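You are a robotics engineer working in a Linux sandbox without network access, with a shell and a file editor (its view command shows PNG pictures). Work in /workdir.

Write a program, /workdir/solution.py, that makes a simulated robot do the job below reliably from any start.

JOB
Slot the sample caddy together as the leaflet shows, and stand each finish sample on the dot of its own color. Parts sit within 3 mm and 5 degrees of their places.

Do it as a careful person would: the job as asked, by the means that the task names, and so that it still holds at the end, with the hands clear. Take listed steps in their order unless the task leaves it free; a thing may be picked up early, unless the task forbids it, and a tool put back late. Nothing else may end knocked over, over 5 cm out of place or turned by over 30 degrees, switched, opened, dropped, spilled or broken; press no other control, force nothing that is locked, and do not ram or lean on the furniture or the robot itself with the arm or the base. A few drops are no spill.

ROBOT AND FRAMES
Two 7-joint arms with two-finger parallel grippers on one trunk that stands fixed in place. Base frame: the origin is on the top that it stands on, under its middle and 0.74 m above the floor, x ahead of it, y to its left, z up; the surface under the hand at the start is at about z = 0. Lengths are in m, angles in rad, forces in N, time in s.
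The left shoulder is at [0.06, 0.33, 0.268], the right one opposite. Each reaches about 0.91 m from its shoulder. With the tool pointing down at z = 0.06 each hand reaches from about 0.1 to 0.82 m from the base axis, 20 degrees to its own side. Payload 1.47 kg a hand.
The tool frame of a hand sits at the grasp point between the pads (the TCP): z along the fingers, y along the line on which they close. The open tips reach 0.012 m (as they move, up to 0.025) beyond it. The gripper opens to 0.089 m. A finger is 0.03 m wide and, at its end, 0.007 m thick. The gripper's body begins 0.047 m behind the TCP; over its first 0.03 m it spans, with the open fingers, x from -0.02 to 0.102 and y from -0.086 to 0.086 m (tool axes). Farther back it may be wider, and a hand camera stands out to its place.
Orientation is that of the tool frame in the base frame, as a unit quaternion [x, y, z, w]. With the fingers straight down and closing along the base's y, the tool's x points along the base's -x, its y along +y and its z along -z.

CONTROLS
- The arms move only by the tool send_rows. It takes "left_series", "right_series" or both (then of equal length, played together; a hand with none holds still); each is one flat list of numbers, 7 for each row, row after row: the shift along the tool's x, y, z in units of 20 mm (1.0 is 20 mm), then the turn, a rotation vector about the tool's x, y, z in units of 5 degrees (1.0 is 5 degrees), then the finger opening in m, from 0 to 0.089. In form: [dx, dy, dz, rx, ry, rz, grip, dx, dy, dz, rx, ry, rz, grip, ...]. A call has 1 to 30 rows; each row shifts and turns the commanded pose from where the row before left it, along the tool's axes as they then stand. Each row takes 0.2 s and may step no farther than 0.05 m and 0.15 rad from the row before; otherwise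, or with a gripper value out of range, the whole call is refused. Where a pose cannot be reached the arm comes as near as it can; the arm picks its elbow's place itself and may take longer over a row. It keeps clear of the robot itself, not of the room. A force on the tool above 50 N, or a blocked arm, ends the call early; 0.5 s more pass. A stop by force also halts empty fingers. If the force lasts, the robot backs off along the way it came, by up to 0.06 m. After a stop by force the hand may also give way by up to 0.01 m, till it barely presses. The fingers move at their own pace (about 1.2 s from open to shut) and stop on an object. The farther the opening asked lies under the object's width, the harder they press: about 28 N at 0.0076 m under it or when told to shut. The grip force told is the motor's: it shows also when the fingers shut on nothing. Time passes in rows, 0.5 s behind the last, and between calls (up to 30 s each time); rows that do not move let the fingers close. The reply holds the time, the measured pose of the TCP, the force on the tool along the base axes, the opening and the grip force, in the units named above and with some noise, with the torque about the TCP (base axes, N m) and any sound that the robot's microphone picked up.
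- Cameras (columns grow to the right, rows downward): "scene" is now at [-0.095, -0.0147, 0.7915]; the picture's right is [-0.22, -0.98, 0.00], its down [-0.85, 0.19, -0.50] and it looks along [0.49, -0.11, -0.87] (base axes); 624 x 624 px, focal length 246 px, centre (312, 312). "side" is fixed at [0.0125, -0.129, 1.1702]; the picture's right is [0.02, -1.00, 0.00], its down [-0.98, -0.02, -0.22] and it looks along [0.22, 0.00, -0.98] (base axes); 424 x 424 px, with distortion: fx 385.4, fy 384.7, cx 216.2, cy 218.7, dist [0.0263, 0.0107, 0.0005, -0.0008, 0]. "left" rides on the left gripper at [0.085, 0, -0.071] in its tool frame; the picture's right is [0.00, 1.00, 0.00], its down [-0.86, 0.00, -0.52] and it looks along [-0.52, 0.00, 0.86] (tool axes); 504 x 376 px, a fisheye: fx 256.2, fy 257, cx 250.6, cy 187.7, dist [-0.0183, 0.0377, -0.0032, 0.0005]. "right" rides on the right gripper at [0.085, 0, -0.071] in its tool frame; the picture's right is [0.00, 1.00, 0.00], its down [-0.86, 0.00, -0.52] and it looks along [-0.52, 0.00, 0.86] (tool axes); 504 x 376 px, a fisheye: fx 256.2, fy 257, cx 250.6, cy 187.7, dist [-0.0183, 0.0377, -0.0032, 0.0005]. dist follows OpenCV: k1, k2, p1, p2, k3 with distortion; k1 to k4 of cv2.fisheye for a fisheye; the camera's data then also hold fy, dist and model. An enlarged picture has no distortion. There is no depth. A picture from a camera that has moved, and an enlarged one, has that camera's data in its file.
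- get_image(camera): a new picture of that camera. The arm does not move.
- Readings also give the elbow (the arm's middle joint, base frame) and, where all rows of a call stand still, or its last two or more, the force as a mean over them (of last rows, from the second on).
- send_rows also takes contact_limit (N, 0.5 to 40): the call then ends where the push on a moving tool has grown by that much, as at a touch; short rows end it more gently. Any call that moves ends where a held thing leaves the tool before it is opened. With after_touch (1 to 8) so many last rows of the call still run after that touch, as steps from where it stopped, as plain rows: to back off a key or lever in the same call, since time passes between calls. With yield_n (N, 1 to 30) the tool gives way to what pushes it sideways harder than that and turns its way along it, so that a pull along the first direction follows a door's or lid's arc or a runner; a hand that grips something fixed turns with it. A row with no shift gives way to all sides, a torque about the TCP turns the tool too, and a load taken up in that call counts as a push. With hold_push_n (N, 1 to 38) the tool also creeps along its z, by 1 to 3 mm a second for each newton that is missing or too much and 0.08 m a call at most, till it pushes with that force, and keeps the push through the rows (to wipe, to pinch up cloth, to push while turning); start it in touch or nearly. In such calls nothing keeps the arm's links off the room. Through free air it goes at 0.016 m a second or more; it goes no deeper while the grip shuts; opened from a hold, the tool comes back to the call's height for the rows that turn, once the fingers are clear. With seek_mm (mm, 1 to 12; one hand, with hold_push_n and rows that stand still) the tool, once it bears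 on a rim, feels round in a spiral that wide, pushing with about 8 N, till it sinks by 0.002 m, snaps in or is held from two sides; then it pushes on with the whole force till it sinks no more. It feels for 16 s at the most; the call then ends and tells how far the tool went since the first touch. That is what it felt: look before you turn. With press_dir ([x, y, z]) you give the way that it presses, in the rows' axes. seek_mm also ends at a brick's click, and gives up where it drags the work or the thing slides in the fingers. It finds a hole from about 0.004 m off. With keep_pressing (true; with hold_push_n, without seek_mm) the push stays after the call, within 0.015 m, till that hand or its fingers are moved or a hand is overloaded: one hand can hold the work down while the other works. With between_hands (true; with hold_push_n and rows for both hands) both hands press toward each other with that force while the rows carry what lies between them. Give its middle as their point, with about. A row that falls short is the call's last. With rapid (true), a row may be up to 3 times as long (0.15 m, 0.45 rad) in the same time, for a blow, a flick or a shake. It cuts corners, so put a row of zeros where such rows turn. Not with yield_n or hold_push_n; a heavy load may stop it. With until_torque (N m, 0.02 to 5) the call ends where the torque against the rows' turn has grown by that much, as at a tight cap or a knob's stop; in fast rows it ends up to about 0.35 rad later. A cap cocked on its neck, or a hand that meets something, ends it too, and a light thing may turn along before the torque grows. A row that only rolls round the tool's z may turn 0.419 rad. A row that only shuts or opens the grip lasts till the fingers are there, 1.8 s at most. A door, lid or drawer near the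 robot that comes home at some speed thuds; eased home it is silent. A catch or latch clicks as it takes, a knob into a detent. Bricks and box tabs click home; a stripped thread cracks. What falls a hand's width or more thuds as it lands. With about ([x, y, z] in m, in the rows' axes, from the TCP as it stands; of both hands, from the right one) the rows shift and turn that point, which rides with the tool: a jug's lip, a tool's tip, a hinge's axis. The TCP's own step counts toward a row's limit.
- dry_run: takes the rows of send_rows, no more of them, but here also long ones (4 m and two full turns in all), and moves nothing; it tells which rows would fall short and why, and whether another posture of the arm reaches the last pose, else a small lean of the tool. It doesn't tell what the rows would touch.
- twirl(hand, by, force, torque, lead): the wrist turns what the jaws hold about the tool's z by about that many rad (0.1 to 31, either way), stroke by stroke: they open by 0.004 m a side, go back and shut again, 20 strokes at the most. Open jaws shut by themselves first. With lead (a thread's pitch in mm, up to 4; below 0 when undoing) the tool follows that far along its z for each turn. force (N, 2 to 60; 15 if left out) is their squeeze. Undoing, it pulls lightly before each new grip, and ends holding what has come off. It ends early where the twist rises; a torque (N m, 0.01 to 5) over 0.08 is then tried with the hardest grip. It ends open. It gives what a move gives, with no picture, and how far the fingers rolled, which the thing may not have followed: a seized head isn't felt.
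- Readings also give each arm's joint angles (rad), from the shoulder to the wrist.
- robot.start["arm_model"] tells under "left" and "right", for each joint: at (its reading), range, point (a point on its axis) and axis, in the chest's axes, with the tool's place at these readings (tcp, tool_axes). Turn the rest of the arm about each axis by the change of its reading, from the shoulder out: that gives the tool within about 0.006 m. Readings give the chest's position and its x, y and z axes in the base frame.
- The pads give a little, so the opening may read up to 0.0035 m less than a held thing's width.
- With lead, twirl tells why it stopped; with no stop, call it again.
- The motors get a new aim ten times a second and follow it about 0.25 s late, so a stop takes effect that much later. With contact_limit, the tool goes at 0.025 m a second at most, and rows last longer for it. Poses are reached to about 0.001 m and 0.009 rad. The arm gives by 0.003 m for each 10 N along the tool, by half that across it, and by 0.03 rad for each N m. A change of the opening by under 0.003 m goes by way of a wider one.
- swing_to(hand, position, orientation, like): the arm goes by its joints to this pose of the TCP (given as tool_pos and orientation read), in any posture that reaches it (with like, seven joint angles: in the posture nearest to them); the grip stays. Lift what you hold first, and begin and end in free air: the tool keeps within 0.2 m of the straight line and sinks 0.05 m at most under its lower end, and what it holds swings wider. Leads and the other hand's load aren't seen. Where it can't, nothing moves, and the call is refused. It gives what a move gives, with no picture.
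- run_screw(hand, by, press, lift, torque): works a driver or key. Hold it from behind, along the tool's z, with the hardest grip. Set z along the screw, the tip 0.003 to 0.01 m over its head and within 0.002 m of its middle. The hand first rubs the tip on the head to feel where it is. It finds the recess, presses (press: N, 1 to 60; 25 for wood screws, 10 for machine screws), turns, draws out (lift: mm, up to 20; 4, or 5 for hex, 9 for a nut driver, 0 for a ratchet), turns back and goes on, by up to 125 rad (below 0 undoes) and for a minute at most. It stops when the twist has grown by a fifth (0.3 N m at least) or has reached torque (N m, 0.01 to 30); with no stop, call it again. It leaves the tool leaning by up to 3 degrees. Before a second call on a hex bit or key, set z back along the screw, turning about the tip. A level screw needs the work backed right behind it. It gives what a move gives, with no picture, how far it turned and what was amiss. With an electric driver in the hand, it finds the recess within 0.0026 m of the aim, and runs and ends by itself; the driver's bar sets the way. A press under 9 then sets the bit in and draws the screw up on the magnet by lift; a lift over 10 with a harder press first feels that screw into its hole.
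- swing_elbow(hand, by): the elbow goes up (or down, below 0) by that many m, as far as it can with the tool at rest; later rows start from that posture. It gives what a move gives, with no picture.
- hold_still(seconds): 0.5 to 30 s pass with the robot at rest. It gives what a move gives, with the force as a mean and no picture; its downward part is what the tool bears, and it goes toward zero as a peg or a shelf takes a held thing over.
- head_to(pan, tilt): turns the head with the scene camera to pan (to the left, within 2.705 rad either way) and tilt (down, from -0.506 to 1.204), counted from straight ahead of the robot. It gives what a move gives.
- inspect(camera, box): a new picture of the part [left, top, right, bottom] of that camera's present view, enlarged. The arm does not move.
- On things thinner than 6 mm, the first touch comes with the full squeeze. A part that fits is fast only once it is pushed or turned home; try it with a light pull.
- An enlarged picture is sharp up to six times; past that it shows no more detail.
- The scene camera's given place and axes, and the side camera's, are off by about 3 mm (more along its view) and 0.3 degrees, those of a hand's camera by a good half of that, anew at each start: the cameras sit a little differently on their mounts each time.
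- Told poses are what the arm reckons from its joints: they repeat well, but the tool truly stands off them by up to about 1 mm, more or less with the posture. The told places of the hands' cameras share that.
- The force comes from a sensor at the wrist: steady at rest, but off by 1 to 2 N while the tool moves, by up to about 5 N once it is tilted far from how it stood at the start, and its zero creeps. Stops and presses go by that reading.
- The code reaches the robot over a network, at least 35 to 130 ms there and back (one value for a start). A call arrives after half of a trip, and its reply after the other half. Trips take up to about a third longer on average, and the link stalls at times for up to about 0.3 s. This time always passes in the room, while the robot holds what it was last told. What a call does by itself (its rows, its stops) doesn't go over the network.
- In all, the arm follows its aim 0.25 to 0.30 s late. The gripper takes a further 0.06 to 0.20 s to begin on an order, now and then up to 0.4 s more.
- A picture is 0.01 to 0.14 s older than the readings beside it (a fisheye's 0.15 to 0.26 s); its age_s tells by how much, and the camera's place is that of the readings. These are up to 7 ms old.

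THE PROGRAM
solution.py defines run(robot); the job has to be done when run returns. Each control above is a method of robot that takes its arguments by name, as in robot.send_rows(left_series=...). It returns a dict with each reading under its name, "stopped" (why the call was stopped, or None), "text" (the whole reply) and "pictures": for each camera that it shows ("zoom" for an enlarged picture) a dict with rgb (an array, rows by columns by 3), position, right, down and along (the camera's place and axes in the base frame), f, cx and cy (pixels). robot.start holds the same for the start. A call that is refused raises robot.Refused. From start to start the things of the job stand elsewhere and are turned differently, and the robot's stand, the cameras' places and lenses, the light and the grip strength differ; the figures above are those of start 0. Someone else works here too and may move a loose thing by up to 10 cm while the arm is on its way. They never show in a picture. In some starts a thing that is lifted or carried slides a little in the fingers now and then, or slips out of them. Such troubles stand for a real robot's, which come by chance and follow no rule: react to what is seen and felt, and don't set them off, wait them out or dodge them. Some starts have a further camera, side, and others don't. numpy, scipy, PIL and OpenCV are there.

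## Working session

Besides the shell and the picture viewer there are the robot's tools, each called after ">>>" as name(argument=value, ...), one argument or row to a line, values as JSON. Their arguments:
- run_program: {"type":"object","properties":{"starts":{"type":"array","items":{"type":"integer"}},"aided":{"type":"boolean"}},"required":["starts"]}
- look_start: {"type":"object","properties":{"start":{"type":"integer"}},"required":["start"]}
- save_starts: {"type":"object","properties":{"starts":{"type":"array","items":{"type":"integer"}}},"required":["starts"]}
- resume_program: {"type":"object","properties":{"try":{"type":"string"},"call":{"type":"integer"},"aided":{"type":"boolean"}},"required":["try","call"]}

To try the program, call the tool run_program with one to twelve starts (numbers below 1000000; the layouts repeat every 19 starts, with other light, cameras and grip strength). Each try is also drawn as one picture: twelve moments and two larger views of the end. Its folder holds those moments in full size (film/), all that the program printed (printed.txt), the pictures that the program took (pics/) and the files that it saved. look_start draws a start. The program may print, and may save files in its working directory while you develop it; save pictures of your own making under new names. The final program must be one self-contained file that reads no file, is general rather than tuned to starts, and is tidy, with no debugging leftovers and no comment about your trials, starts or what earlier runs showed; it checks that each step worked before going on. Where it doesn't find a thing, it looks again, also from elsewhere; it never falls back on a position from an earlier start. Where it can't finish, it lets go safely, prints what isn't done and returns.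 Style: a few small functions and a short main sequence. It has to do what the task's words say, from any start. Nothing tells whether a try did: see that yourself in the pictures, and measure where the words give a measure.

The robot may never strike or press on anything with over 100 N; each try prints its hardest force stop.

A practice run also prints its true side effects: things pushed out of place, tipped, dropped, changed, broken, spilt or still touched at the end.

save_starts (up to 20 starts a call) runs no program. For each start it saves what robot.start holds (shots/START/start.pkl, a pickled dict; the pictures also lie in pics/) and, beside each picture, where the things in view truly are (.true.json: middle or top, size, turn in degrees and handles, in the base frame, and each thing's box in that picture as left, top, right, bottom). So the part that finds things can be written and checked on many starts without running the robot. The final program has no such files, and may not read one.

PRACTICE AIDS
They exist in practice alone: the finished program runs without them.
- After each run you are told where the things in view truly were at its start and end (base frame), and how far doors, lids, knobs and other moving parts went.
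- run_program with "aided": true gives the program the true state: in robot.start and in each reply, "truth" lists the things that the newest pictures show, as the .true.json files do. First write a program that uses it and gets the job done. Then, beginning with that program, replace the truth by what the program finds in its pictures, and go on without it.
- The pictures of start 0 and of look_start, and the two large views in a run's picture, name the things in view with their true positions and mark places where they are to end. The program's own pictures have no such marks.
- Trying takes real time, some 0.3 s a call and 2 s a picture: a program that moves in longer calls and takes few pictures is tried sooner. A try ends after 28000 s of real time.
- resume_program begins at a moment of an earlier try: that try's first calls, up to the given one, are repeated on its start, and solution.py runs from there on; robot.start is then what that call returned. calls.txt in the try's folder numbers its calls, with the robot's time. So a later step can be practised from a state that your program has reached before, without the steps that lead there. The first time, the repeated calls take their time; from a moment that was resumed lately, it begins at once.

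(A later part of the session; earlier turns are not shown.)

View /workdir/view/a.png

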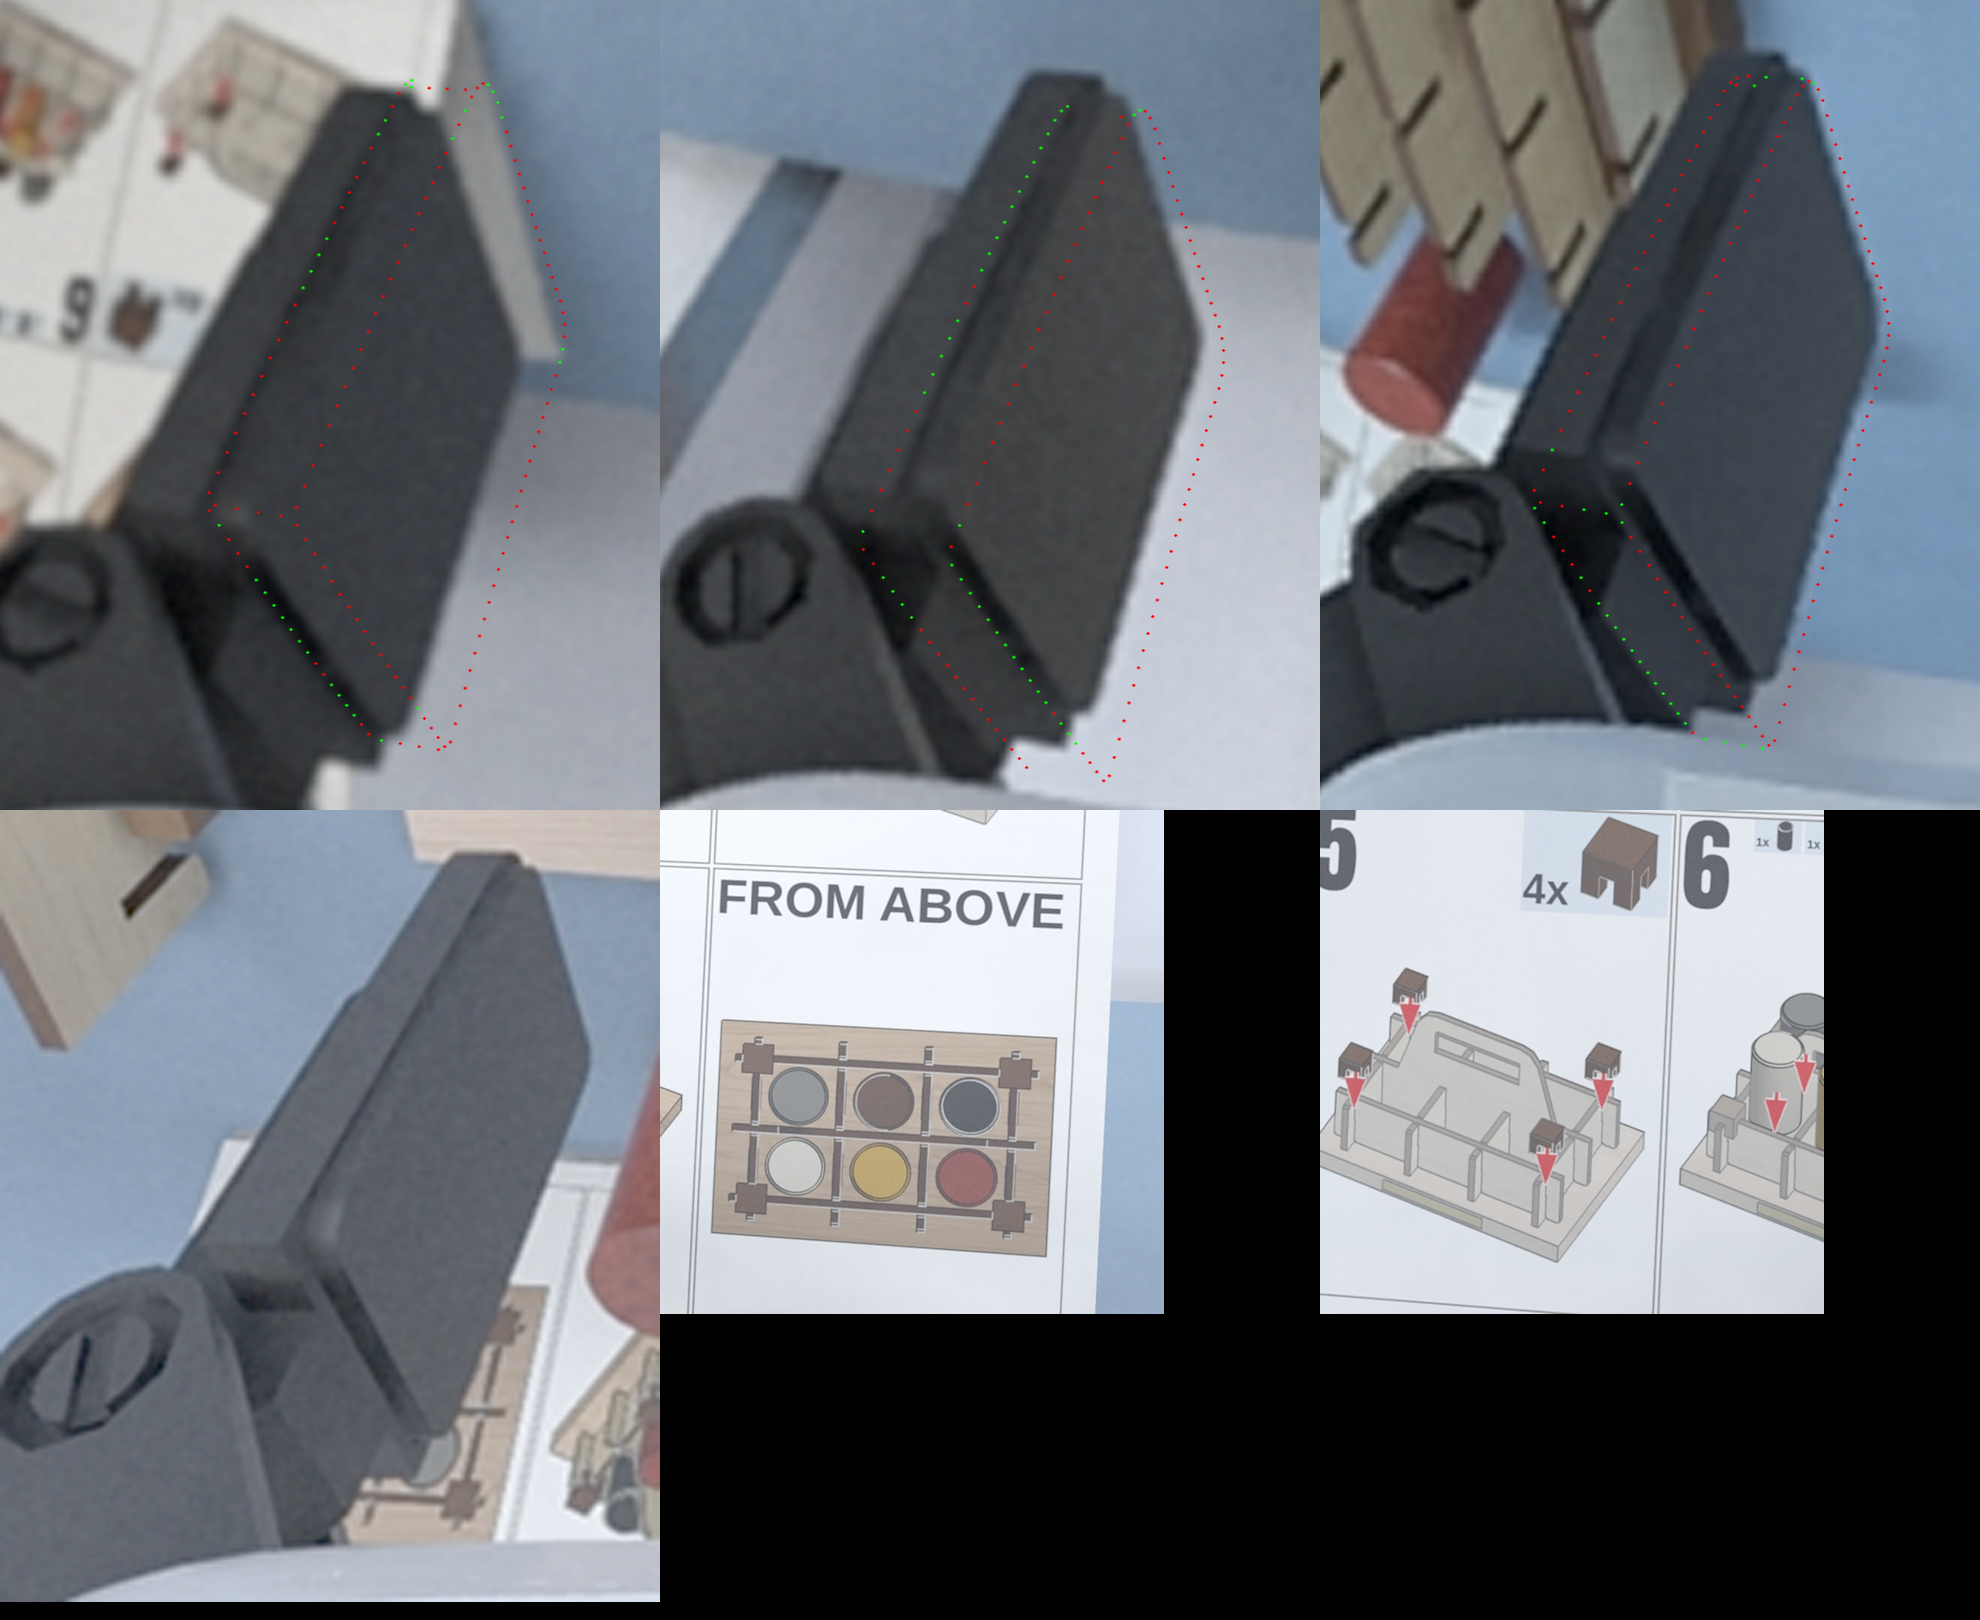

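```bash
cd /workdir && ls -la . src view runs | head -120 && cat src/p1_geometry.py
```

```text
.:
total 72
drwxr-xr-x  9 agent agent 4096 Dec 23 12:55 .
drwxr-xr-x 22 root  root  4096 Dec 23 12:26 ..
drwxr-xr-x  2 agent agent 4096 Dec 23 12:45 __pycache__
-rw-r--r--  1 agent agent 1294 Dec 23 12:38 cam.py
-rw-r--r--  1 agent agent 1285 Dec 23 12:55 dev.py
-rw-r--r--  1 agent agent 2303 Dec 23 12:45 exp.py
-rw-r--r--  1 agent agent 1505 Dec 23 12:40 kin.py
-rw-r--r--  1 agent agent 2229 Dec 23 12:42 ov.py
drwxr-xr-x  2 agent agent 4096 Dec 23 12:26 pics
-rw-r--r--  1 agent agent 1772 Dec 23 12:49 rect.py
drwxr-xr-x  6 agent agent 4096 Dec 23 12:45 runs
-rw-r--r--  1 agent agent  908 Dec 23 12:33 sheet.py
drwxr-xr-x 21 agent agent 4096 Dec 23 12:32 shots
-rw-r--r--  1 agent agent 2740 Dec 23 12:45 solution.py
drwxr-xr-x  2 agent agent 4096 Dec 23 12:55 src
drwxr-xr-x  3 agent agent 4096 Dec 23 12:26 start0
-rw-r--r--  1 agent agent  954 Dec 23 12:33 truth.py
drwxr-xr-x  2 agent agent 4096 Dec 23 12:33 view

runs:
total 24
drwxr-xr-x 6 agent agent 4096 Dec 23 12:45 .
drwxr-xr-x 9 agent agent 4096 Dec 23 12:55 ..
drwxr-xr-x 4 agent agent 4096 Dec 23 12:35 002_start12
drwxr-xr-x 4 agent agent 4096 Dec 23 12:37 003_start12
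drwxr-xr-x 4 agent agent 4096 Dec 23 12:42 004_start2
drwxr-xr-x 4 agent agent 4096 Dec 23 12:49 005_start12

src:
total 24
drwxr-xr-x 2 agent agent  4096 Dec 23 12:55 .
drwxr-xr-x 9 agent agent  4096 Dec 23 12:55 ..
-rw-r--r-- 1 agent agent 14666 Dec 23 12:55 p1_geometry.py

view:
total 7968
drwxr-xr-x 2 agent agent    4096 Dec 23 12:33 .
drwxr-xr-x 9 agent agent    4096 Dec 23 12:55 ..
-rw-r--r-- 1 agent agent 2028034 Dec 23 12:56 a.png
-rw-r--r-- 1 agent agent 1950960 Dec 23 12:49 b.png
-rw-r--r-- 1 agent agent 4163443 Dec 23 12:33 c.png
"""Slot the sample caddy together and stand each finish sample on the dot of its own color.

The scene camera finds the bench and the parts, a hand camera measures each part and its place
by fitting their edges, and a sphere model of the arms keeps every move clear of the room.
A pose is a 4 x 4 matrix in the robot's base frame; lengths are in m.
"""
import itertools
from dataclasses import dataclass

import cv2
import numpy as np
from scipy import ndimage
from scipy.sparse.csgraph import dijkstra
from scipy.spatial.transform import Rotation

MM = 0.001
DEG = np.pi / 180


# ---------------------------------------------------------------- poses

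def pose(x=0.0, y=0.0, z=0.0, rx=0.0, ry=0.0, rz=0.0):
    """A shift and a rotation vector as a pose; arrays give a stack of poses."""
    v = np.stack(np.broadcast_arrays(x, y, z, rx, ry, rz), -1).astype(float)
    T = np.tile(np.eye(4), v.shape[:-1] + (1, 1))
    T[..., :3, :3] = Rotation.from_rotvec(v[..., 3:].reshape(-1, 3)).as_matrix().reshape(v.shape[:-1] + (3, 3))
    T[..., :3, 3] = v[..., :3]
    return T


def vector(T):
    """The shift and rotation vector of a pose or a stack of poses."""
    turn = Rotation.from_matrix(T[..., :3, :3].reshape(-1, 3, 3)).as_rotvec()
    return np.concatenate([T[..., :3, 3], turn.reshape(T.shape[:-2] + (3,))], -1)


def apply(T, points):
    return points @ np.swapaxes(T[..., :3, :3], -1, -2) + T[..., None, :3, 3]


def unit(v):
    return v / np.maximum(np.linalg.norm(v, axis=-1, keepdims=True), 1e-12)


def heading(T):
    return np.arctan2(T[1, 0], T[0, 0])


def level(T, z):
    """The same place and heading, upright at the height z."""
    return pose(T[0, 3], T[1, 3], z, rz=heading(T))


def apart(A, B):
    return np.linalg.norm(A[:2, 3] - B[:2, 3])


inv = np.linalg.inv
DOWN = pose(ry=np.pi)


# ---------------------------------------------------------------- shapes of the parts

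class Prism:
    """An outline (mm) in the x-y plane of `frame`, drawn out along z from `low` to `high`."""

    def __init__(self, outline, low, high, frame=np.eye(4), round_sides=False):
        self.outline = np.array(outline, float) * MM
        self.low, self.high, self.frame, self.round_sides = low * MM, high * MM, frame, round_sides

    def edges(self, step):
        """Rows of point, tangent, the normals of both faces, and whether it shows only in outline."""
        sides = np.roll(self.outline, -1, 0) - self.outline
        normals = np.c_[unit(sides)[:, 1], -unit(sides)[:, 0], np.zeros(len(sides))]
        rows = []
        for i, (a, side) in enumerate(zip(self.outline, sides)):
            for z, cap in ((self.low, -1), (self.high, 1)):
                rows += line([*a, z], [*(a + side), z], normals[i], [0, 0, cap], step)
            rows += line([*a, self.low], [*a, self.high], normals[i - 1], normals[i], step, self.round_sides)
        return moved(np.array(rows), self.frame)

    def hides(self, T, eye, points):
        """Which points this solid, standing at T, hides from the eye."""
        into = inv(T @ self.frame)
        eye = apply(into, eye[None])[0]
        ray = apply(into, points) - eye
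        ends = (np.array([self.low + 0.1 * MM, self.high - 0.1 * MM]) - eye[2]) / (ray[:, 2:] + 1e-12)
        enter = np.maximum(ends.min(1), 0)[:, None]
        leave = np.minimum(ends.max(1), 1 - 0.8 * MM / np.linalg.norm(ray, axis=1))[:, None]
        corner = self.outline - eye[:2]
        side = np.roll(corner, -1, 0) - corner
        det = ray[:, :1] * side[:, 1] - ray[:, 1:2] * side[:, 0] + 1e-15
        along = (corner[:, 0] * side[:, 1] - corner[:, 1] * side[:, 0]) / det
        share = (corner[:, 0] * ray[:, 1:2] - corner[:, 1] * ray[:, :1]) / det
        crosses = (share >= 0) & (share < 1)
        through = (crosses & (along > enter) & (along < leave)).any(1)
        return (enter < leave)[:, 0] & (through | ((crosses & (along > leave)).sum(1) % 2 == 1))


def line(a, b, normal_a, normal_b, step, outline_only=False):
    a, b = np.array(a, float), np.array(b, float)
    count = max(1, round(np.linalg.norm(b - a) / step))
    return [[*(a + (b - a) * (i + 0.5) / count), *unit(b - a), *normal_a, *normal_b, outline_only]
            for i in range(count)]


def moved(edges, T):
    out = edges.copy()
    out[:, :12] = (edges[:, :12].reshape(-1, 4, 3) @ T[:3, :3].T).reshape(-1, 12)
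    out[:, :3] += T[:3, 3]
    return out


def rectangle(x0, x1, y0, y1):
    return [(x0, y0), (x1, y0), (x1, y1), (x0, y1)]


def circle(radius, x=0.0, y=0.0, count=36):
    return [(x + radius * np.cos(t), y + radius * np.sin(t)) for t in np.arange(count) * 2 * np.pi / count]


def mirrored(half):
    return half + [(-x, z) for x, z in reversed(half)]


def notch(x, mouth, way):
    """A chamfered notch in the edge at the height `mouth`, cut upward (way 1) or downward (-1)."""
    half = [(5.9, 0), (3.4, 2.5), (3.4, 25)]
    return [(x + way * side * dx, mouth + way * dz) for side, run in ((-1, half), (1, half[::-1])) for dx, dz in run]


@dataclass(eq=False)
class Shape:
    """Solids for the cameras and boxes (x0, x1, y0, y1, z0, z1 in mm) for the planner."""
    name: str
    solids: list
    boxes: list
    step: float = 2 * MM
    marks: tuple = ()

    def __post_init__(self):
        rows = [solid.edges(self.step) for solid in self.solids]
        for mark in self.marks:
            for a, b in zip(np.array(mark) * MM, np.roll(mark, -1, 0) * MM):
                rows.append(np.array(line([*a, 0], [*b, 0], [0, 0, 1], [0, 0, 1], self.step)))
        self.edges = np.vstack(rows)
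        self.height = max(box[5] for box in self.boxes) * MM
        self.length = max(box[1] for box in self.boxes) * MM * 2


UPRIGHT = pose(rx=np.pi / 2)
SLOTS_Y = (-96, -32, 32, 96)
SIDES_X = (-55, 55)
DOTS = [(x, y) for x in (27.5, -27.5) for y in (64, 0, -64)]
BASE_TOP = 18 * MM
WALL = 50 * MM
CLIP_NOTCH = 12 * MM

_COMB = notch(32, 0, 1) + notch(96, 0, 1) + [(110.5, 0), (113, 2.5), (113, 50)]
_CLIP = mirrored([(3.4, 12), (3.4, 0), (11.5, 0), (11.5, 22)])
DIVIDER = Shape("short divider", [Prism(mirrored(
    [(15.5, 0), (15.5, -8), (17.5, -10), (37.5, -10), (39.5, -8), (39.5, 0), (72, 0), (72, 47.5), (69.5, 50)]
    + notch(55, 50, -1) + notch(0, 50, -1)[:3]), -3, 3, UPRIGHT)], [(-72, 72, -3, 3, -10, 50)], 1.5 * MM)
LONG_SIDE = Shape("long side", [Prism(mirrored(_COMB), -3, 3, UPRIGHT)], [(-113, 113, -3, 3, 0, 50)], 1.5 * MM)
HANDLE = Shape("handle panel", [Prism(mirrored(_COMB + [(78, 50), (58, 115), (51, 122), (40, 125)]), -3, 3, UPRIGHT)],
               [(-113, 113, -3, 3, 0, 50), (-78, 78, -3, 3, 50, 80), (-69, 69, -3, 3, 80, 100),
                (-63, 63, -3, 3, 100, 113), (-59, 59, -3, 3, 113, 125)], 1.5 * MM)
CLIP = Shape("corner clip", [Prism(rectangle(-11.5, 11.5, -11.5, 11.5), 0, 22)], [(-11.5, 11.5, -11.5, 11.5, 0, 22)], MM)
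SAMPLE = Shape("finish sample", [Prism(circle(22.5), 0, 80, round_sides=True)], [(-21, 21, -21, 21, 0, 80)], 3 * MM)
BASE = Shape("base", [Prism(rectangle(-85, 85, -125, 125), -18, 0)], [(-85, 85, -125, 125, -18, 0)], 3 * MM,
             [rectangle(x - 12.5, x + 12.5, y - 3.4, y + 3.4) for x in (-27.5, 27.5) for y in SLOTS_Y]
             + [circle(16.8, *dot) for dot in DOTS])


# ---------------------------------------------------------------- pictures

class Picture:
    """A picture with its camera's place and lens."""

    def __init__(self, data):
        self.data = data
        self.rgb = np.asarray(data["rgb"], np.float32)
        self.T = np.eye(4)
        self.T[:3, :3] = Rotation.from_matrix(np.array([data[k] for k in ("right", "down", "along")]).T).as_matrix()
        self.T[:3, 3] = data["position"]
        self.tone = cv2.GaussianBlur(np.log(self.rgb + 25), (0, 0), 0.7)

    @property
    def eye(self):
        return self.T[:3, 3]

    def project(self, points):
        data = self.data
        v = (points - self.eye) @ self.T[:3, :3]
        if data.get("model") == "fisheye":
            radius = np.maximum(np.hypot(v[..., 0], v[..., 1]), 1e-9)
            angle = np.arctan2(radius, v[..., 2])
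            scale = angle * np.polyval([*data["dist"][::-1], 1], angle ** 2) / radius
        else:
            scale = 1 / np.maximum(v[..., 2], 1e-6)
        return v[..., :2] * scale[..., None] * [data["f"], data.get("fy", data["f"])] + [data["cx"], data["cy"]]

    def shows(self, uv, border=4):
        size = np.array(self.rgb.shape[1::-1])
        return ((uv > border) & (uv < size - border)).all(-1) & (np.linalg.norm(uv - size / 2, axis=-1) < self.rim)

    @property
    def rim(self):
        return 0.55 * self.rgb.shape[1] if self.data.get("model") == "fisheye" else np.inf


def sample(image, uv):
    """The image's values at the pixel positions uv."""
    flat = np.clip(uv.reshape(-1, 2) - 0.5, -10, 9000).astype(np.float32)
    rows = np.resize(flat, (len(flat) // 1000 + 1, 1000, 2))
    values = cv2.remap(image, rows, None, cv2.INTER_LINEAR, borderMode=cv2.BORDER_REPLICATE)
    return values.reshape((-1,) + image.shape[2:])[:len(flat)].reshape(uv.shape[:-1] + image.shape[2:])


# ---------------------------------------------------------------- fitting a shape to the edges in pictures

def visible_edges(picture, shape, T, screens):
    """The shape's edges that the picture shows, past the solids (prism, pose) that screen it."""
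    edges = moved(shape.edges, T)
    view = unit(picture.eye - edges[:, :3])
    facing = np.stack([(edges[:, k:k + 3] * view).sum(1) > 0 for k in (6, 9)])
    keep = np.where(edges[:, 12] > 0, facing[0] != facing[1], facing.any(0))
    keep &= picture.shows(picture.project(edges[:, :3])) & (np.abs((edges[:, 3:6] * view).sum(1)) < 0.985)
    for solid, at in [(solid, T) for solid in shape.solids] + list(screens):
        keep[keep] = ~solid.hides(at, picture.eye, edges[keep, :3])
    return shape.edges[keep]


def edge_pixels(picture, edges, T):
    """Where the edges lie in the picture, their normals there, and the pixels per m."""
    points = apply(T, edges[:, :3])
    uv = picture.project(points)
    tangent = unit(picture.project(apply(T, edges[:, :3] + 0.1 * MM * edges[:, 3:6])) - uv)
    offset = points - picture.eye
    depth = np.linalg.norm(offset, axis=-1) if picture.rim < np.inf else offset @ picture.T[:3, 2]
    return uv, tangent[..., ::-1] * [1, -1], picture.data["f"] / np.maximum(depth, 0.01)


def nearest_edges(picture, uv, normal, reach):
    """Along each normal, the offset (px) of the best color step within `reach` px, and its strength."""
    half = int(np.ceil(reach.max())) + 2
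    steps = np.arange(-half, half + 1)
    across = uv[:, None] + normal[:, None] * steps[:, None]
    profile = np.mean([sample(picture.tone, across + k * normal[:, None, ::-1] * [1, -1]) for k in (-1, 0, 1)], 0)
    strength = np.linalg.norm(np.gradient(profile, axis=1), axis=-1)
    peaks = (strength >= np.roll(strength, 1, 1)) & (strength > np.roll(strength, -1, 1)) & (abs(steps) <= reach[:, None])
    best = np.argmax(peaks * np.sqrt(strength) * (1 - 0.6 * (steps / reach[:, None]) ** 2), 1).clip(1, 2 * half - 1)
    rows = np.arange(len(uv))
    before, at, after = (strength[rows, best + k] for k in (-1, 0, 1))
    return steps[best] + 0.5 * (before - after) / np.minimum(before - 2 * at + after, -1e-9), at * peaks[rows, best]


def refine(pictures, shape, T, spread, reach, screens=()):
    """Fit the pose T to the edges. `spread` is how far each of its six freedoms is likely off.

    Returns the pose and the share of its visible edges that the pictures confirm."""
    spread, change, share = np.maximum(spread, 1e-6), np.zeros(6), 0.0
    for step, reach in enumerate(np.geomspace(reach, 0.3 * MM, 8)):
        now = T @ pose(*change)
        if step % 4 == 0:
            visible = [visible_edges(picture, shape, now, screens) for picture in pictures]
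        if sum(map(len, visible)) < 12:
            return T, 0.0
        slopes, misses, weights = [], [], []
        for picture, edges in zip(pictures, visible):
            if len(edges):
                uv, normal, scale = edge_pixels(picture, edges, now)
                pixels = np.maximum(reach * scale, 2.0)
                miss, strength = nearest_edges(picture, uv, normal, pixels)
                nudged = picture.project(apply(T @ pose(*(change + 1e-5 * np.eye(6)).T), edges[:, :3]))
                slopes.append(((nudged - uv) * normal).sum(-1).T / 1e-5)
                misses.append(miss)
                weights.append(np.clip(strength / 0.03 - 0.7, 0, 1) / (1 + (miss / (0.4 * pixels)) ** 2))
        slope, miss, weight = np.vstack(slopes), np.concatenate(misses), np.concatenate(weights)
        change += np.linalg.solve(slope.T * weight @ slope + np.diag(spread ** -2.0),
                                  slope.T * weight @ miss - change / spread ** 2)
        share = np.mean(weight > 0.35)
    return T @ pose(*change), share


def edge_scores(picture, edges, poses, blur):
    """For each pose, how well the edges lie on color steps in the picture, from 0 to 1."""
    scores = []
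    for stack in np.array_split(poses, 1 + len(poses) * len(edges) // 300000):
        uv, normal, scale = edge_pixels(picture, edges, stack)
        gap = normal * np.maximum(blur * scale, 1.2)[..., None]
        step = np.linalg.norm(sample(picture.tone, uv + gap) - sample(picture.tone, uv - gap), axis=-1)
        scores.append((np.tanh(step / 0.25) * picture.shows(uv)).mean(-1))
    return np.concatenate(scores)


def locate(picture, shape, T, changes, blur, spread, screens=(), tries=3):
    """Try the changes of T, refine the best few, and return the best pose with its share of edges."""
    edges = visible_edges(picture, shape, T, screens)
    if len(edges) < 12:
        return T, 0.0
    edges = edges[::1 + len(edges) // 200]
    poses = T @ changes
    scores, fits = edge_scores(picture, edges, poses, blur), []
    for _ in range(tries):
        best = poses[np.argmax(scores)]
        fits.append(refine([picture], shape, best, spread, 2 * blur, screens))
        scores[np.abs(apply(poses, edges[::20, :3]) - apply(best, edges[::20, :3])).max((1, 2)) < 2.5 * blur] = -1
    return max(fits, key=lambda fit: fit[1])


def grid(**ranges):
    """All poses whose named freedoms run from -limit to limit, each given as (limit, step)."""
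    axes = [np.arange(-round(limit / step), round(limit / step) + 1) * step for limit, step in ranges.values()]
    return pose(**{name: values.ravel() for name, values in zip(ranges, np.meshgrid(*axes))})


def spread(x=0.0, y=0.0, z=0.0, rx=0.0, ry=0.0, rz=0.0):
    """Likely errors of a pose, given in mm and degrees."""
    return np.array([x * MM, y * MM, z * MM, rx * DEG, ry * DEG, rz * DEG])
```

```bash
cd /workdir && for f in cam.py kin.py exp.py dev.py truth.py ov.py solution.py; do echo "=== $f"; cat $f; done
```

```text
=== cam.py
import numpy as np,cv2,pickle
def project(p,X):
    d=np.asarray(X,float)-p['position']
    x,y,z=d@p['right'],d@p['down'],d@p['along']
    fy=p.get('fy',p['f'])
    if p.get('model')=='fisheye':
        r=np.maximum(np.hypot(x,y),1e-9);t=np.arctan2(r,z);k=p['dist']
        s=t*(1+k[0]*t**2+k[1]*t**4+k[2]*t**6+k[3]*t**8)/r
        a,b=x*s,y*s
    else:
        z=np.maximum(z,1e-6);a,b=x/z,y/z
        if p.get('model')=='radial':
            k1,k2,p1,p2,k3=p['dist'];r2=a*a+b*b;s=1+k1*r2+k2*r2*r2+k3*r2**3
            a,b=a*s+2*p1*a*b+p2*(r2+2*a*a),b*s+p1*(r2+2*b*b)+2*p2*a*b
    return np.stack([p['cx']+p['f']*a,p['cy']+fy*b],-1)
def plan(p,z,x0,x1,y0,y1,res):
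    xs=np.arange(x1,x0,-res);ys=np.arange(y1,y0,-res)
    X=np.stack(list(np.meshgrid(xs,ys,indexing='ij'))+[np.full((len(xs),len(ys)),z)],-1)
    uv=project(p,X).astype(np.float32)-0.5
    return cv2.remap(p['rgb'],uv[...,0],uv[...,1],cv2.INTER_CUBIC)
def grid(im,x1,y1,res,step=0.1):
    im=im.copy()
    for k in range(-30,30):
        r=int(round((x1-k*step)/res));c=int(round((y1-k*step)/res))
        if 0<=r<im.shape[0]: im[r,::4]=(255,255,0);cv2.putText(im,f'{k*step:.2f}',(0,r),0,0.4,(255,255,0))
        if 0<=c<im.shape[1]: im[::4,c]=(255,255,0);cv2.putText(im,f'{k*step:.2f}',(c,10),0,0.4,(255,255,0))
    return im
=== kin.py
import numpy as np
from scipy.spatial.transform import Rotation as Rot
def down(yaw):
    return (Rot.from_euler('z',yaw)*Rot.from_quat([0,1,0,0])).as_matrix()
def rod(a,t):
    K=np.array([[0,-a[2],a[1]],[a[2],0,-a[0]],[-a[1],a[0],0]])
    return np.eye(3)+np.sin(t)*K+(1-np.cos(t))*K@K
class Kin:
    def __init__(s,start,h):
        m=start['arm_model'][h];c=np.array(start['chest position']);A=np.array(start['chest axes']).T
        s.at=np.array(m['at']);s.rng=np.array(m['range'])
        s.pt=np.array(m['point'])@A.T+c;s.ax=np.array(m['axis'])@A.T;s.ax/=np.linalg.norm(s.ax,axis=1)[:,None]
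        s.tcp=A@np.array(m['tcp'])+c;s.R=A@np.array(m['tool_axes']).T
    def frames(s,q):
        R=np.eye(3);t=np.zeros(3);out=[]
        for p,a,d in zip(s.pt,s.ax,q-s.at):
            Q=rod(a,d);t=t+R@(p-Q@p);R=R@Q;out.append((R,t))
        return out
    def fk(s,q):
        F=s.frames(np.array(q));R,t=F[-1]
        p=R@s.tcp+t
        pts=np.array([r@x+u for (r,u),x in zip(F,s.pt)]);ax=np.array([r@x for (r,u),x in zip(F,s.ax)])
        J=np.vstack([np.cross(ax,p-pts).T,ax.T])
        return p,R@s.R,J,pts,ax
    def ik(s,p,R,q,n=50):
        q=np.array(q,float)
        for _ in range(n):
            a,B,J,_,_=s.fk(q)
            e=np.r_[p-a,Rot.from_matrix(R@B.T).as_rotvec()]
            if np.linalg.norm(e)<1e-5:break
            dq=J.T@np.linalg.solve(J@J.T+1e-4*np.eye(6),e)
            q=np.clip(q+dq*min(1,0.3/np.abs(dq).max()),s.rng[:,0],s.rng[:,1])
        return q,np.linalg.norm(e)
=== exp.py
import numpy as np, pickle,sys,time
from kin import *
from cam import project
from PIL import Image
from scipy.spatial.transform import Rotation as Rot
def save(r,name):
    for c,p in r['pictures'].items():
        Image.fromarray(p['rgb']).save(f'{name}_{c}.png'); pickle.dump(r,open(f'{name}_{c}.pkl','wb'))
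def fl(a): return [float(x) for x in np.ravel(a)]
class Arm:
    def __init__(s,robot,h):
        s.r=robot;s.h=h;s.k=Kin(robot.start,h);s.g=0.089;s.take(robot.start);s.p,s.R=s.mp,s.mR
    def take(s,r,tag=''):
        h=s.h;s.last=r
        s.mp=np.array(r[h+'_tool_pos']);s.mR=Rot.from_quat(r[h+'_orientation']).as_matrix();s.q=np.array(r[h+'_joint angles'])
        if r['stopped']: s.p,s.R=s.mp,s.mR
        if tag: print(tag,h,r['clock'],s.mp,'err',np.round((s.mp-s.p)*1e3,1),np.round(np.degrees(Rot.from_matrix(s.mR@s.R.T).as_rotvec()),2),'F',r[h+'_ft_force'],r[h+'_moment'],'gap',r[h+'_finger_gap'],r[h+'_finger_force'],r['stopped'] or '',[l for l in r['text'].split('\n') if not l.startswith(('left','right','chest','head','clock','stop','hardest')) or 'lean' in l])
        return r
    def swing(s,p,R,q0=None):
        q,e=s.k.ik(np.array(p),R,s.q if q0 is None else q0,200);assert e<1e-3,(q,e)
        r=s.r.swing_to(hand=s.h,position=fl(p),orientation=fl(Rot.from_matrix(R).as_quat()),like=fl(q))
        s.p,s.R=np.array(p,float),R
        return s.take(r,'swing')
    def move(s,p=None,R=None,g=None,step=0.04,**k):
        p=s.p if p is None else np.array(p,float);R=s.R if R is None else R
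        if g is not None: s.g=g
        rv=Rot.from_matrix(s.R.T@R).as_rotvec()
        n=int(min(30,max(1,np.ceil(np.linalg.norm(p-s.p)/step),np.ceil(np.linalg.norm(rv)/0.14))))
        rows=[]
        for i in range(n):
            Ri=s.R@Rot.from_rotvec(rv*i/n).as_matrix()
            rows+=list(Ri.T@(p-s.p)/n/0.02)+list(np.degrees(rv/n)/5)+[s.g]
        r=s.r.send_rows(**{s.h+'_series':fl(rows)},**k)
        s.p,s.R=p,R
        return s.take(r,'move')
def zoom(robot,cam,p,X,w,nm):
    u,v=project(p,X);H,W=p['rgb'].shape[:2]
    u=np.clip(u,w,W-w);v=np.clip(v,w,H-w)
    r=robot.inspect(camera=cam,box=[int(u-w),int(v-w),int(u+w),int(v+w)]);save(r,nm);return r['pictures']['zoom']
def shot(robot,cam,nm):
    r=robot.get_image(camera=cam);save(r,nm);return r['pictures'][cam]
=== dev.py
import json,pickle,numpy as np,cv2
from PIL import Image
def load(path):
    if path.endswith('.pkl'):
        d=pickle.load(open(path,'rb'))
        return list(d['pictures'].values())[0] if 'pictures' in d else d
    d=json.load(open(path[:-4]+'.json'));d={k:(np.array(v) if isinstance(v,list) else v) for k,v in d.items()}
    d['rgb']=np.array(Image.open(path))[...,:3];return d
def overlay(S,pic,items,sc=2):
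    im=cv2.resize(pic.rgb.astype(np.uint8),None,fx=sc,fy=sc,interpolation=cv2.INTER_CUBIC)
    im=((im/255.)**0.75*255).astype(np.uint8)
    for shape,T,screens in items:
        e=S.visible_edges(pic,shape,T,screens)
        if not len(e): continue
        uv,n,s=S.edge_pixels(pic,e,T);px=np.maximum(0.0003*s,2.0);m,st=S.nearest_edges(pic,uv,n,px)
        ok=np.clip(st/0.03-0.7,0,1)/(1+(m/(0.4*px))**2)>0.35
        for (u,v),o in zip(uv*sc-0.5,ok): cv2.circle(im,(int(u*16),int(v*16)),14,(0,255,0) if o else (255,0,0),-1,cv2.LINE_AA,4)
    return im
def sheet(ims,name,cols=2):
    h=max(i.shape[0] for i in ims);w=max(i.shape[1] for i in ims)
    ims=[np.pad(i,((0,h-i.shape[0]),(0,w-i.shape[1]),(0,0))) for i in ims]
    while len(ims)%cols: ims.append(ims[0]*0)
    Image.fromarray(np.vstack([np.hstack(ims[k:k+cols]) for k in range(0,len(ims),cols)])).save(name)
=== truth.py
import json,glob,numpy as np
def truth(i):
    T={}
    for f in glob.glob(f'/workdir/shots/{i}/pics/*.true.json'):
        for t in json.load(open(f))['things']:
            T[(t['name'],tuple(t['centre']))]=t
    return list(T.values())
if __name__=='__main__':
  for i in range(19):
    T=truth(i)
    D=sorted([t for t in T if t['name']=='short divider'],key=lambda t:t['centre'][1])
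    L=sorted([t for t in T if t['name'] in('long side','handle panel')],key=lambda t:t['centre'][1])
    print(i,'div',[(t['centre'][:2],t['yaw']) for t in D[:1]+D[-1:]],len(D),'long',[(t['name'][0],t['centre'][:2],t['yaw']) for t in L])
    print('    clips',[(*t['centre'][:2],t['yaw']) for t in T if t['name']=='corner clip'])
    print('    samples',[(t['name'].split()[0],*t['centre'][:2]) for t in T if 'sample' in t['name']], {t['name'] for t in T if t['name'] not in ('short divider','long side','handle panel','corner clip') and 'sample' not in t['name']})
=== ov.py
from kin import *;from cam import *
from PIL import Image
# link, a, b (relative to shoulder, zero posture, right arm), radius
CAPS=[(-1,(0,0,-.25),(0,0,-.11),.05),
(0,(0,0,-.11),(0,0,0),.052),(0,(0,-.005,0),(0,.03,0),.055),
(1,(0,.09,0),(0,.08,.08),.052),(1,(0,.08,.08),(0,0,.16),.052),(1,(0,0,.16),(0,0,.2),.05),
(2,(0,0,.2),(.0525,0,.293),.052),(2,(.0525,0,.293),(.0525,-.04,.293),.052),
(3,(.0525,-.085,.293),(.0,-.075,.35),.05),(3,(0,-.075,.35),(-.025,0,.39),.05),(3,(-.025,0,.39),(-.025,0,.47),.048),
(4,(-.025,0,.47),(-.025,.06,.57),.04),(4,(-.025,.06,.57),(-.025,.06,.6355),.04),
(5,(-.025,0,.6355),(-.101,0,.6),.048),(5,(-.101,0,.6),(-.101,0,.71),.045)]
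def spheres(k,q,h):
    F0=k.frames(np.zeros(7));F=k.frames(np.array(q));S=k.pt[0];out=[]
    for l,a,b,r in CAPS:
        for t in np.linspace(0,1,3):
            x=(np.array(a)*(1-t)+np.array(b)*t)*[1,MIR[h],1]+S
            if l>=0:
                x=F0[l][0].T@(x-F0[l][1]);x=F[l][0]@x+F[l][1]
            out.append((x,r,l))
    return out
MIR={'right':1,'left':-1}
def draw(p,sp,sc=2):
    im=cv2.resize(p['rgb'],None,fx=sc,fy=sc,interpolation=cv2.INTER_CUBIC)
    cols=[(255,0,0),(0,160,0),(0,0,255),(255,0,255),(255,128,0),(0,200,200),(0,0,0)]
    for x,r,l in sp:
        d=x-p['position'];n=np.linalg.norm(d)
        if d@p['along']<0.1: continue
        d/=n;u=np.cross(d,[.3,.5,.8]);u/=np.linalg.norm(u);v=np.cross(d,u);t=np.linspace(0,6.29,30)[:,None]
        uv=project(p,x+r*(np.cos(t)*u+np.sin(t)*v))*sc
        cv2.polylines(im,[uv.astype(np.int32)],True,cols[l],1)
    return im
if __name__=='__main__':
    s=pickle.load(open('shots/2/start.pkl','rb'));K={h:Kin(s,h) for h in MIR}
    Qr={'a':[0.288, -0.309, -0.246, 2.138, -0.075, 1.306, -3.051],'b':[0.717, -0.55, 0.0, 2.339, 0.002, 1.353, -2.423]};ql=[-0.168, -0.726, 0.119, 2.4, 1.073, 1.588, 1.435]
    rows=[]
    for n in 'ab':
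        sp=spheres(K['right'],Qr[n],'right');sl=spheres(K['left'],ql,'left')
        L=lambda c:pickle.load(open(f'runs/004_start2/{n}_{c}.pkl','rb'))['pictures'][c]
        rows.append(np.hstack([draw(L('left'),sp)[:750,100:750],draw(L('side'),sl)[50:800,100:650],draw(L('scene'),sp)[300:1050,150:950]]))
    Image.fromarray(np.vstack(rows)).save('view/a.png')
=== solution.py
import sys;sys.path.insert(0,'/workdir')
from exp import *
def run(robot):
    L=Arm(robot,'left');R=Arm(robot,'right');Y=np.radians(-6)
    # observer: camera level, looking along -y
    Rl=Rot.from_euler('z',-np.pi/2).as_matrix()@down(0)@Rot.from_euler('y',-0.85).as_matrix()
    L.swing([0.33,0.26,0.30],Rl,[-0.168, -0.726, 0.12, 2.4, 1.072, 1.588, 1.435])
    S=np.array([0.33,-0.05,0.24])
    R.swing(S,down(0),[0.717, -0.55, 0.0, 2.339, 0.002, 1.353, -2.423])
    for g in (0.089,0.006):
        R.move(g=g);p=shot(robot,'left',f'side{g}');zoom(robot,'left',p,S+[0,0,0.05],85,f'side{g}')
    R.move(R=down(-np.pi/2))
    for g in (0.006,0.024,0.045,0.06,0.089):
        R.move(g=g);zoom(robot,'left',p,S+[0,0,0.05],85,f'front{g}')
    def show(nm,c,top,depth,w,dz):
        c=np.array(c)
        R.move([*c,0.22],down(Y),g=0.024)
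        R.move([*c,top+0.05]);shot(robot,'right',nm+'_pre')
        R.move([*c,top-depth+0.025],contact_limit=8,step=0.02)
        R.move(g=0);shot(robot,'right',nm+'_grip')
        z=R.p[2]
        R.move([*c,z+0.03],step=0.01);R.move([*c,0.26]);R.move(S,down(0))
        shot(robot,'right',nm+'_held')
        zoom(robot,'left',p,S+[0,0,-dz],w,nm)
        zoom(robot,'left',p,S+[0.045,0,-dz-0.005],42,nm+'2')
        R.move([*c,0.26],down(Y));R.move([*c,z+0.03]);R.move([*c,z],contact_limit=5,step=0.01);R.move(g=0.024);R.move([*c,0.22])
    show('div',[0.372,0.198],0.066,0.02,62,0.035) if False else None
    show('long',[0.333,-0.175],0.056,0.02,95,0.03)
    show('handle',[0.323,-0.265],0.131,0.018,95,0.07)
    c=[0.172,-0.089]
    R.move([0.25,-0.1,0.22],down(np.radians(-27)),g=0.045);R.move([*c,0.1]);R.move([*c,0.038],contact_limit=8,step=0.02);R.move(g=0);R.move([*c,0.1]);shot(robot,'right','clip_held')
    R.move([0.25,-0.1,0.22]);R.move(S+[0,0.1,0.03],down(0));zoom(robot,'left',p,S+[0,0.1,0.0],42,'clip')
    R.move([0.25,-0.1,0.22],down(np.radians(-27)));R.move([*c,0.06]);R.move([*c,0.038],contact_limit=5,step=0.01);R.move(g=0.045);R.move([*c,0.15]);R.move([0.25,-0.1,0.22]);R.move(S,down(0))
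    L.swing([0.33,0.2,0.32],down(0),[0.3,-0.3,0,2,0,1.3,-2.6]);L.move([0.372,0.198,0.22],down(Y))
    Rr=Rot.from_euler('z',np.pi/2).as_matrix()@down(0)@Rot.from_euler('y',-0.85).as_matrix()
    R.swing([0.33,-0.26,0.30],Rr,[-0.168, -0.726, 0.12, 2.4, 1.072, 1.588, 1.435])
    c=[0.372,0.198];L.move([*c,0.116],g=0.024);shot(robot,'left','div_pre');L.move([*c,0.071],contact_limit=8,step=0.02);L.move(g=0);shot(robot,'left','div_grip')
    L.move([*c,0.1],step=0.01);L.move([*c,0.24]);S=np.array([0.33,0.05,0.24]);L.move(S,down(0));shot(robot,'left','div_held')
    p=shot(robot,'right','obs');zoom(robot,'right',p,S+[0,0,-0.035],62,'div');zoom(robot,'right',p,S+[0.04,0,-0.035],42,'div2')
```

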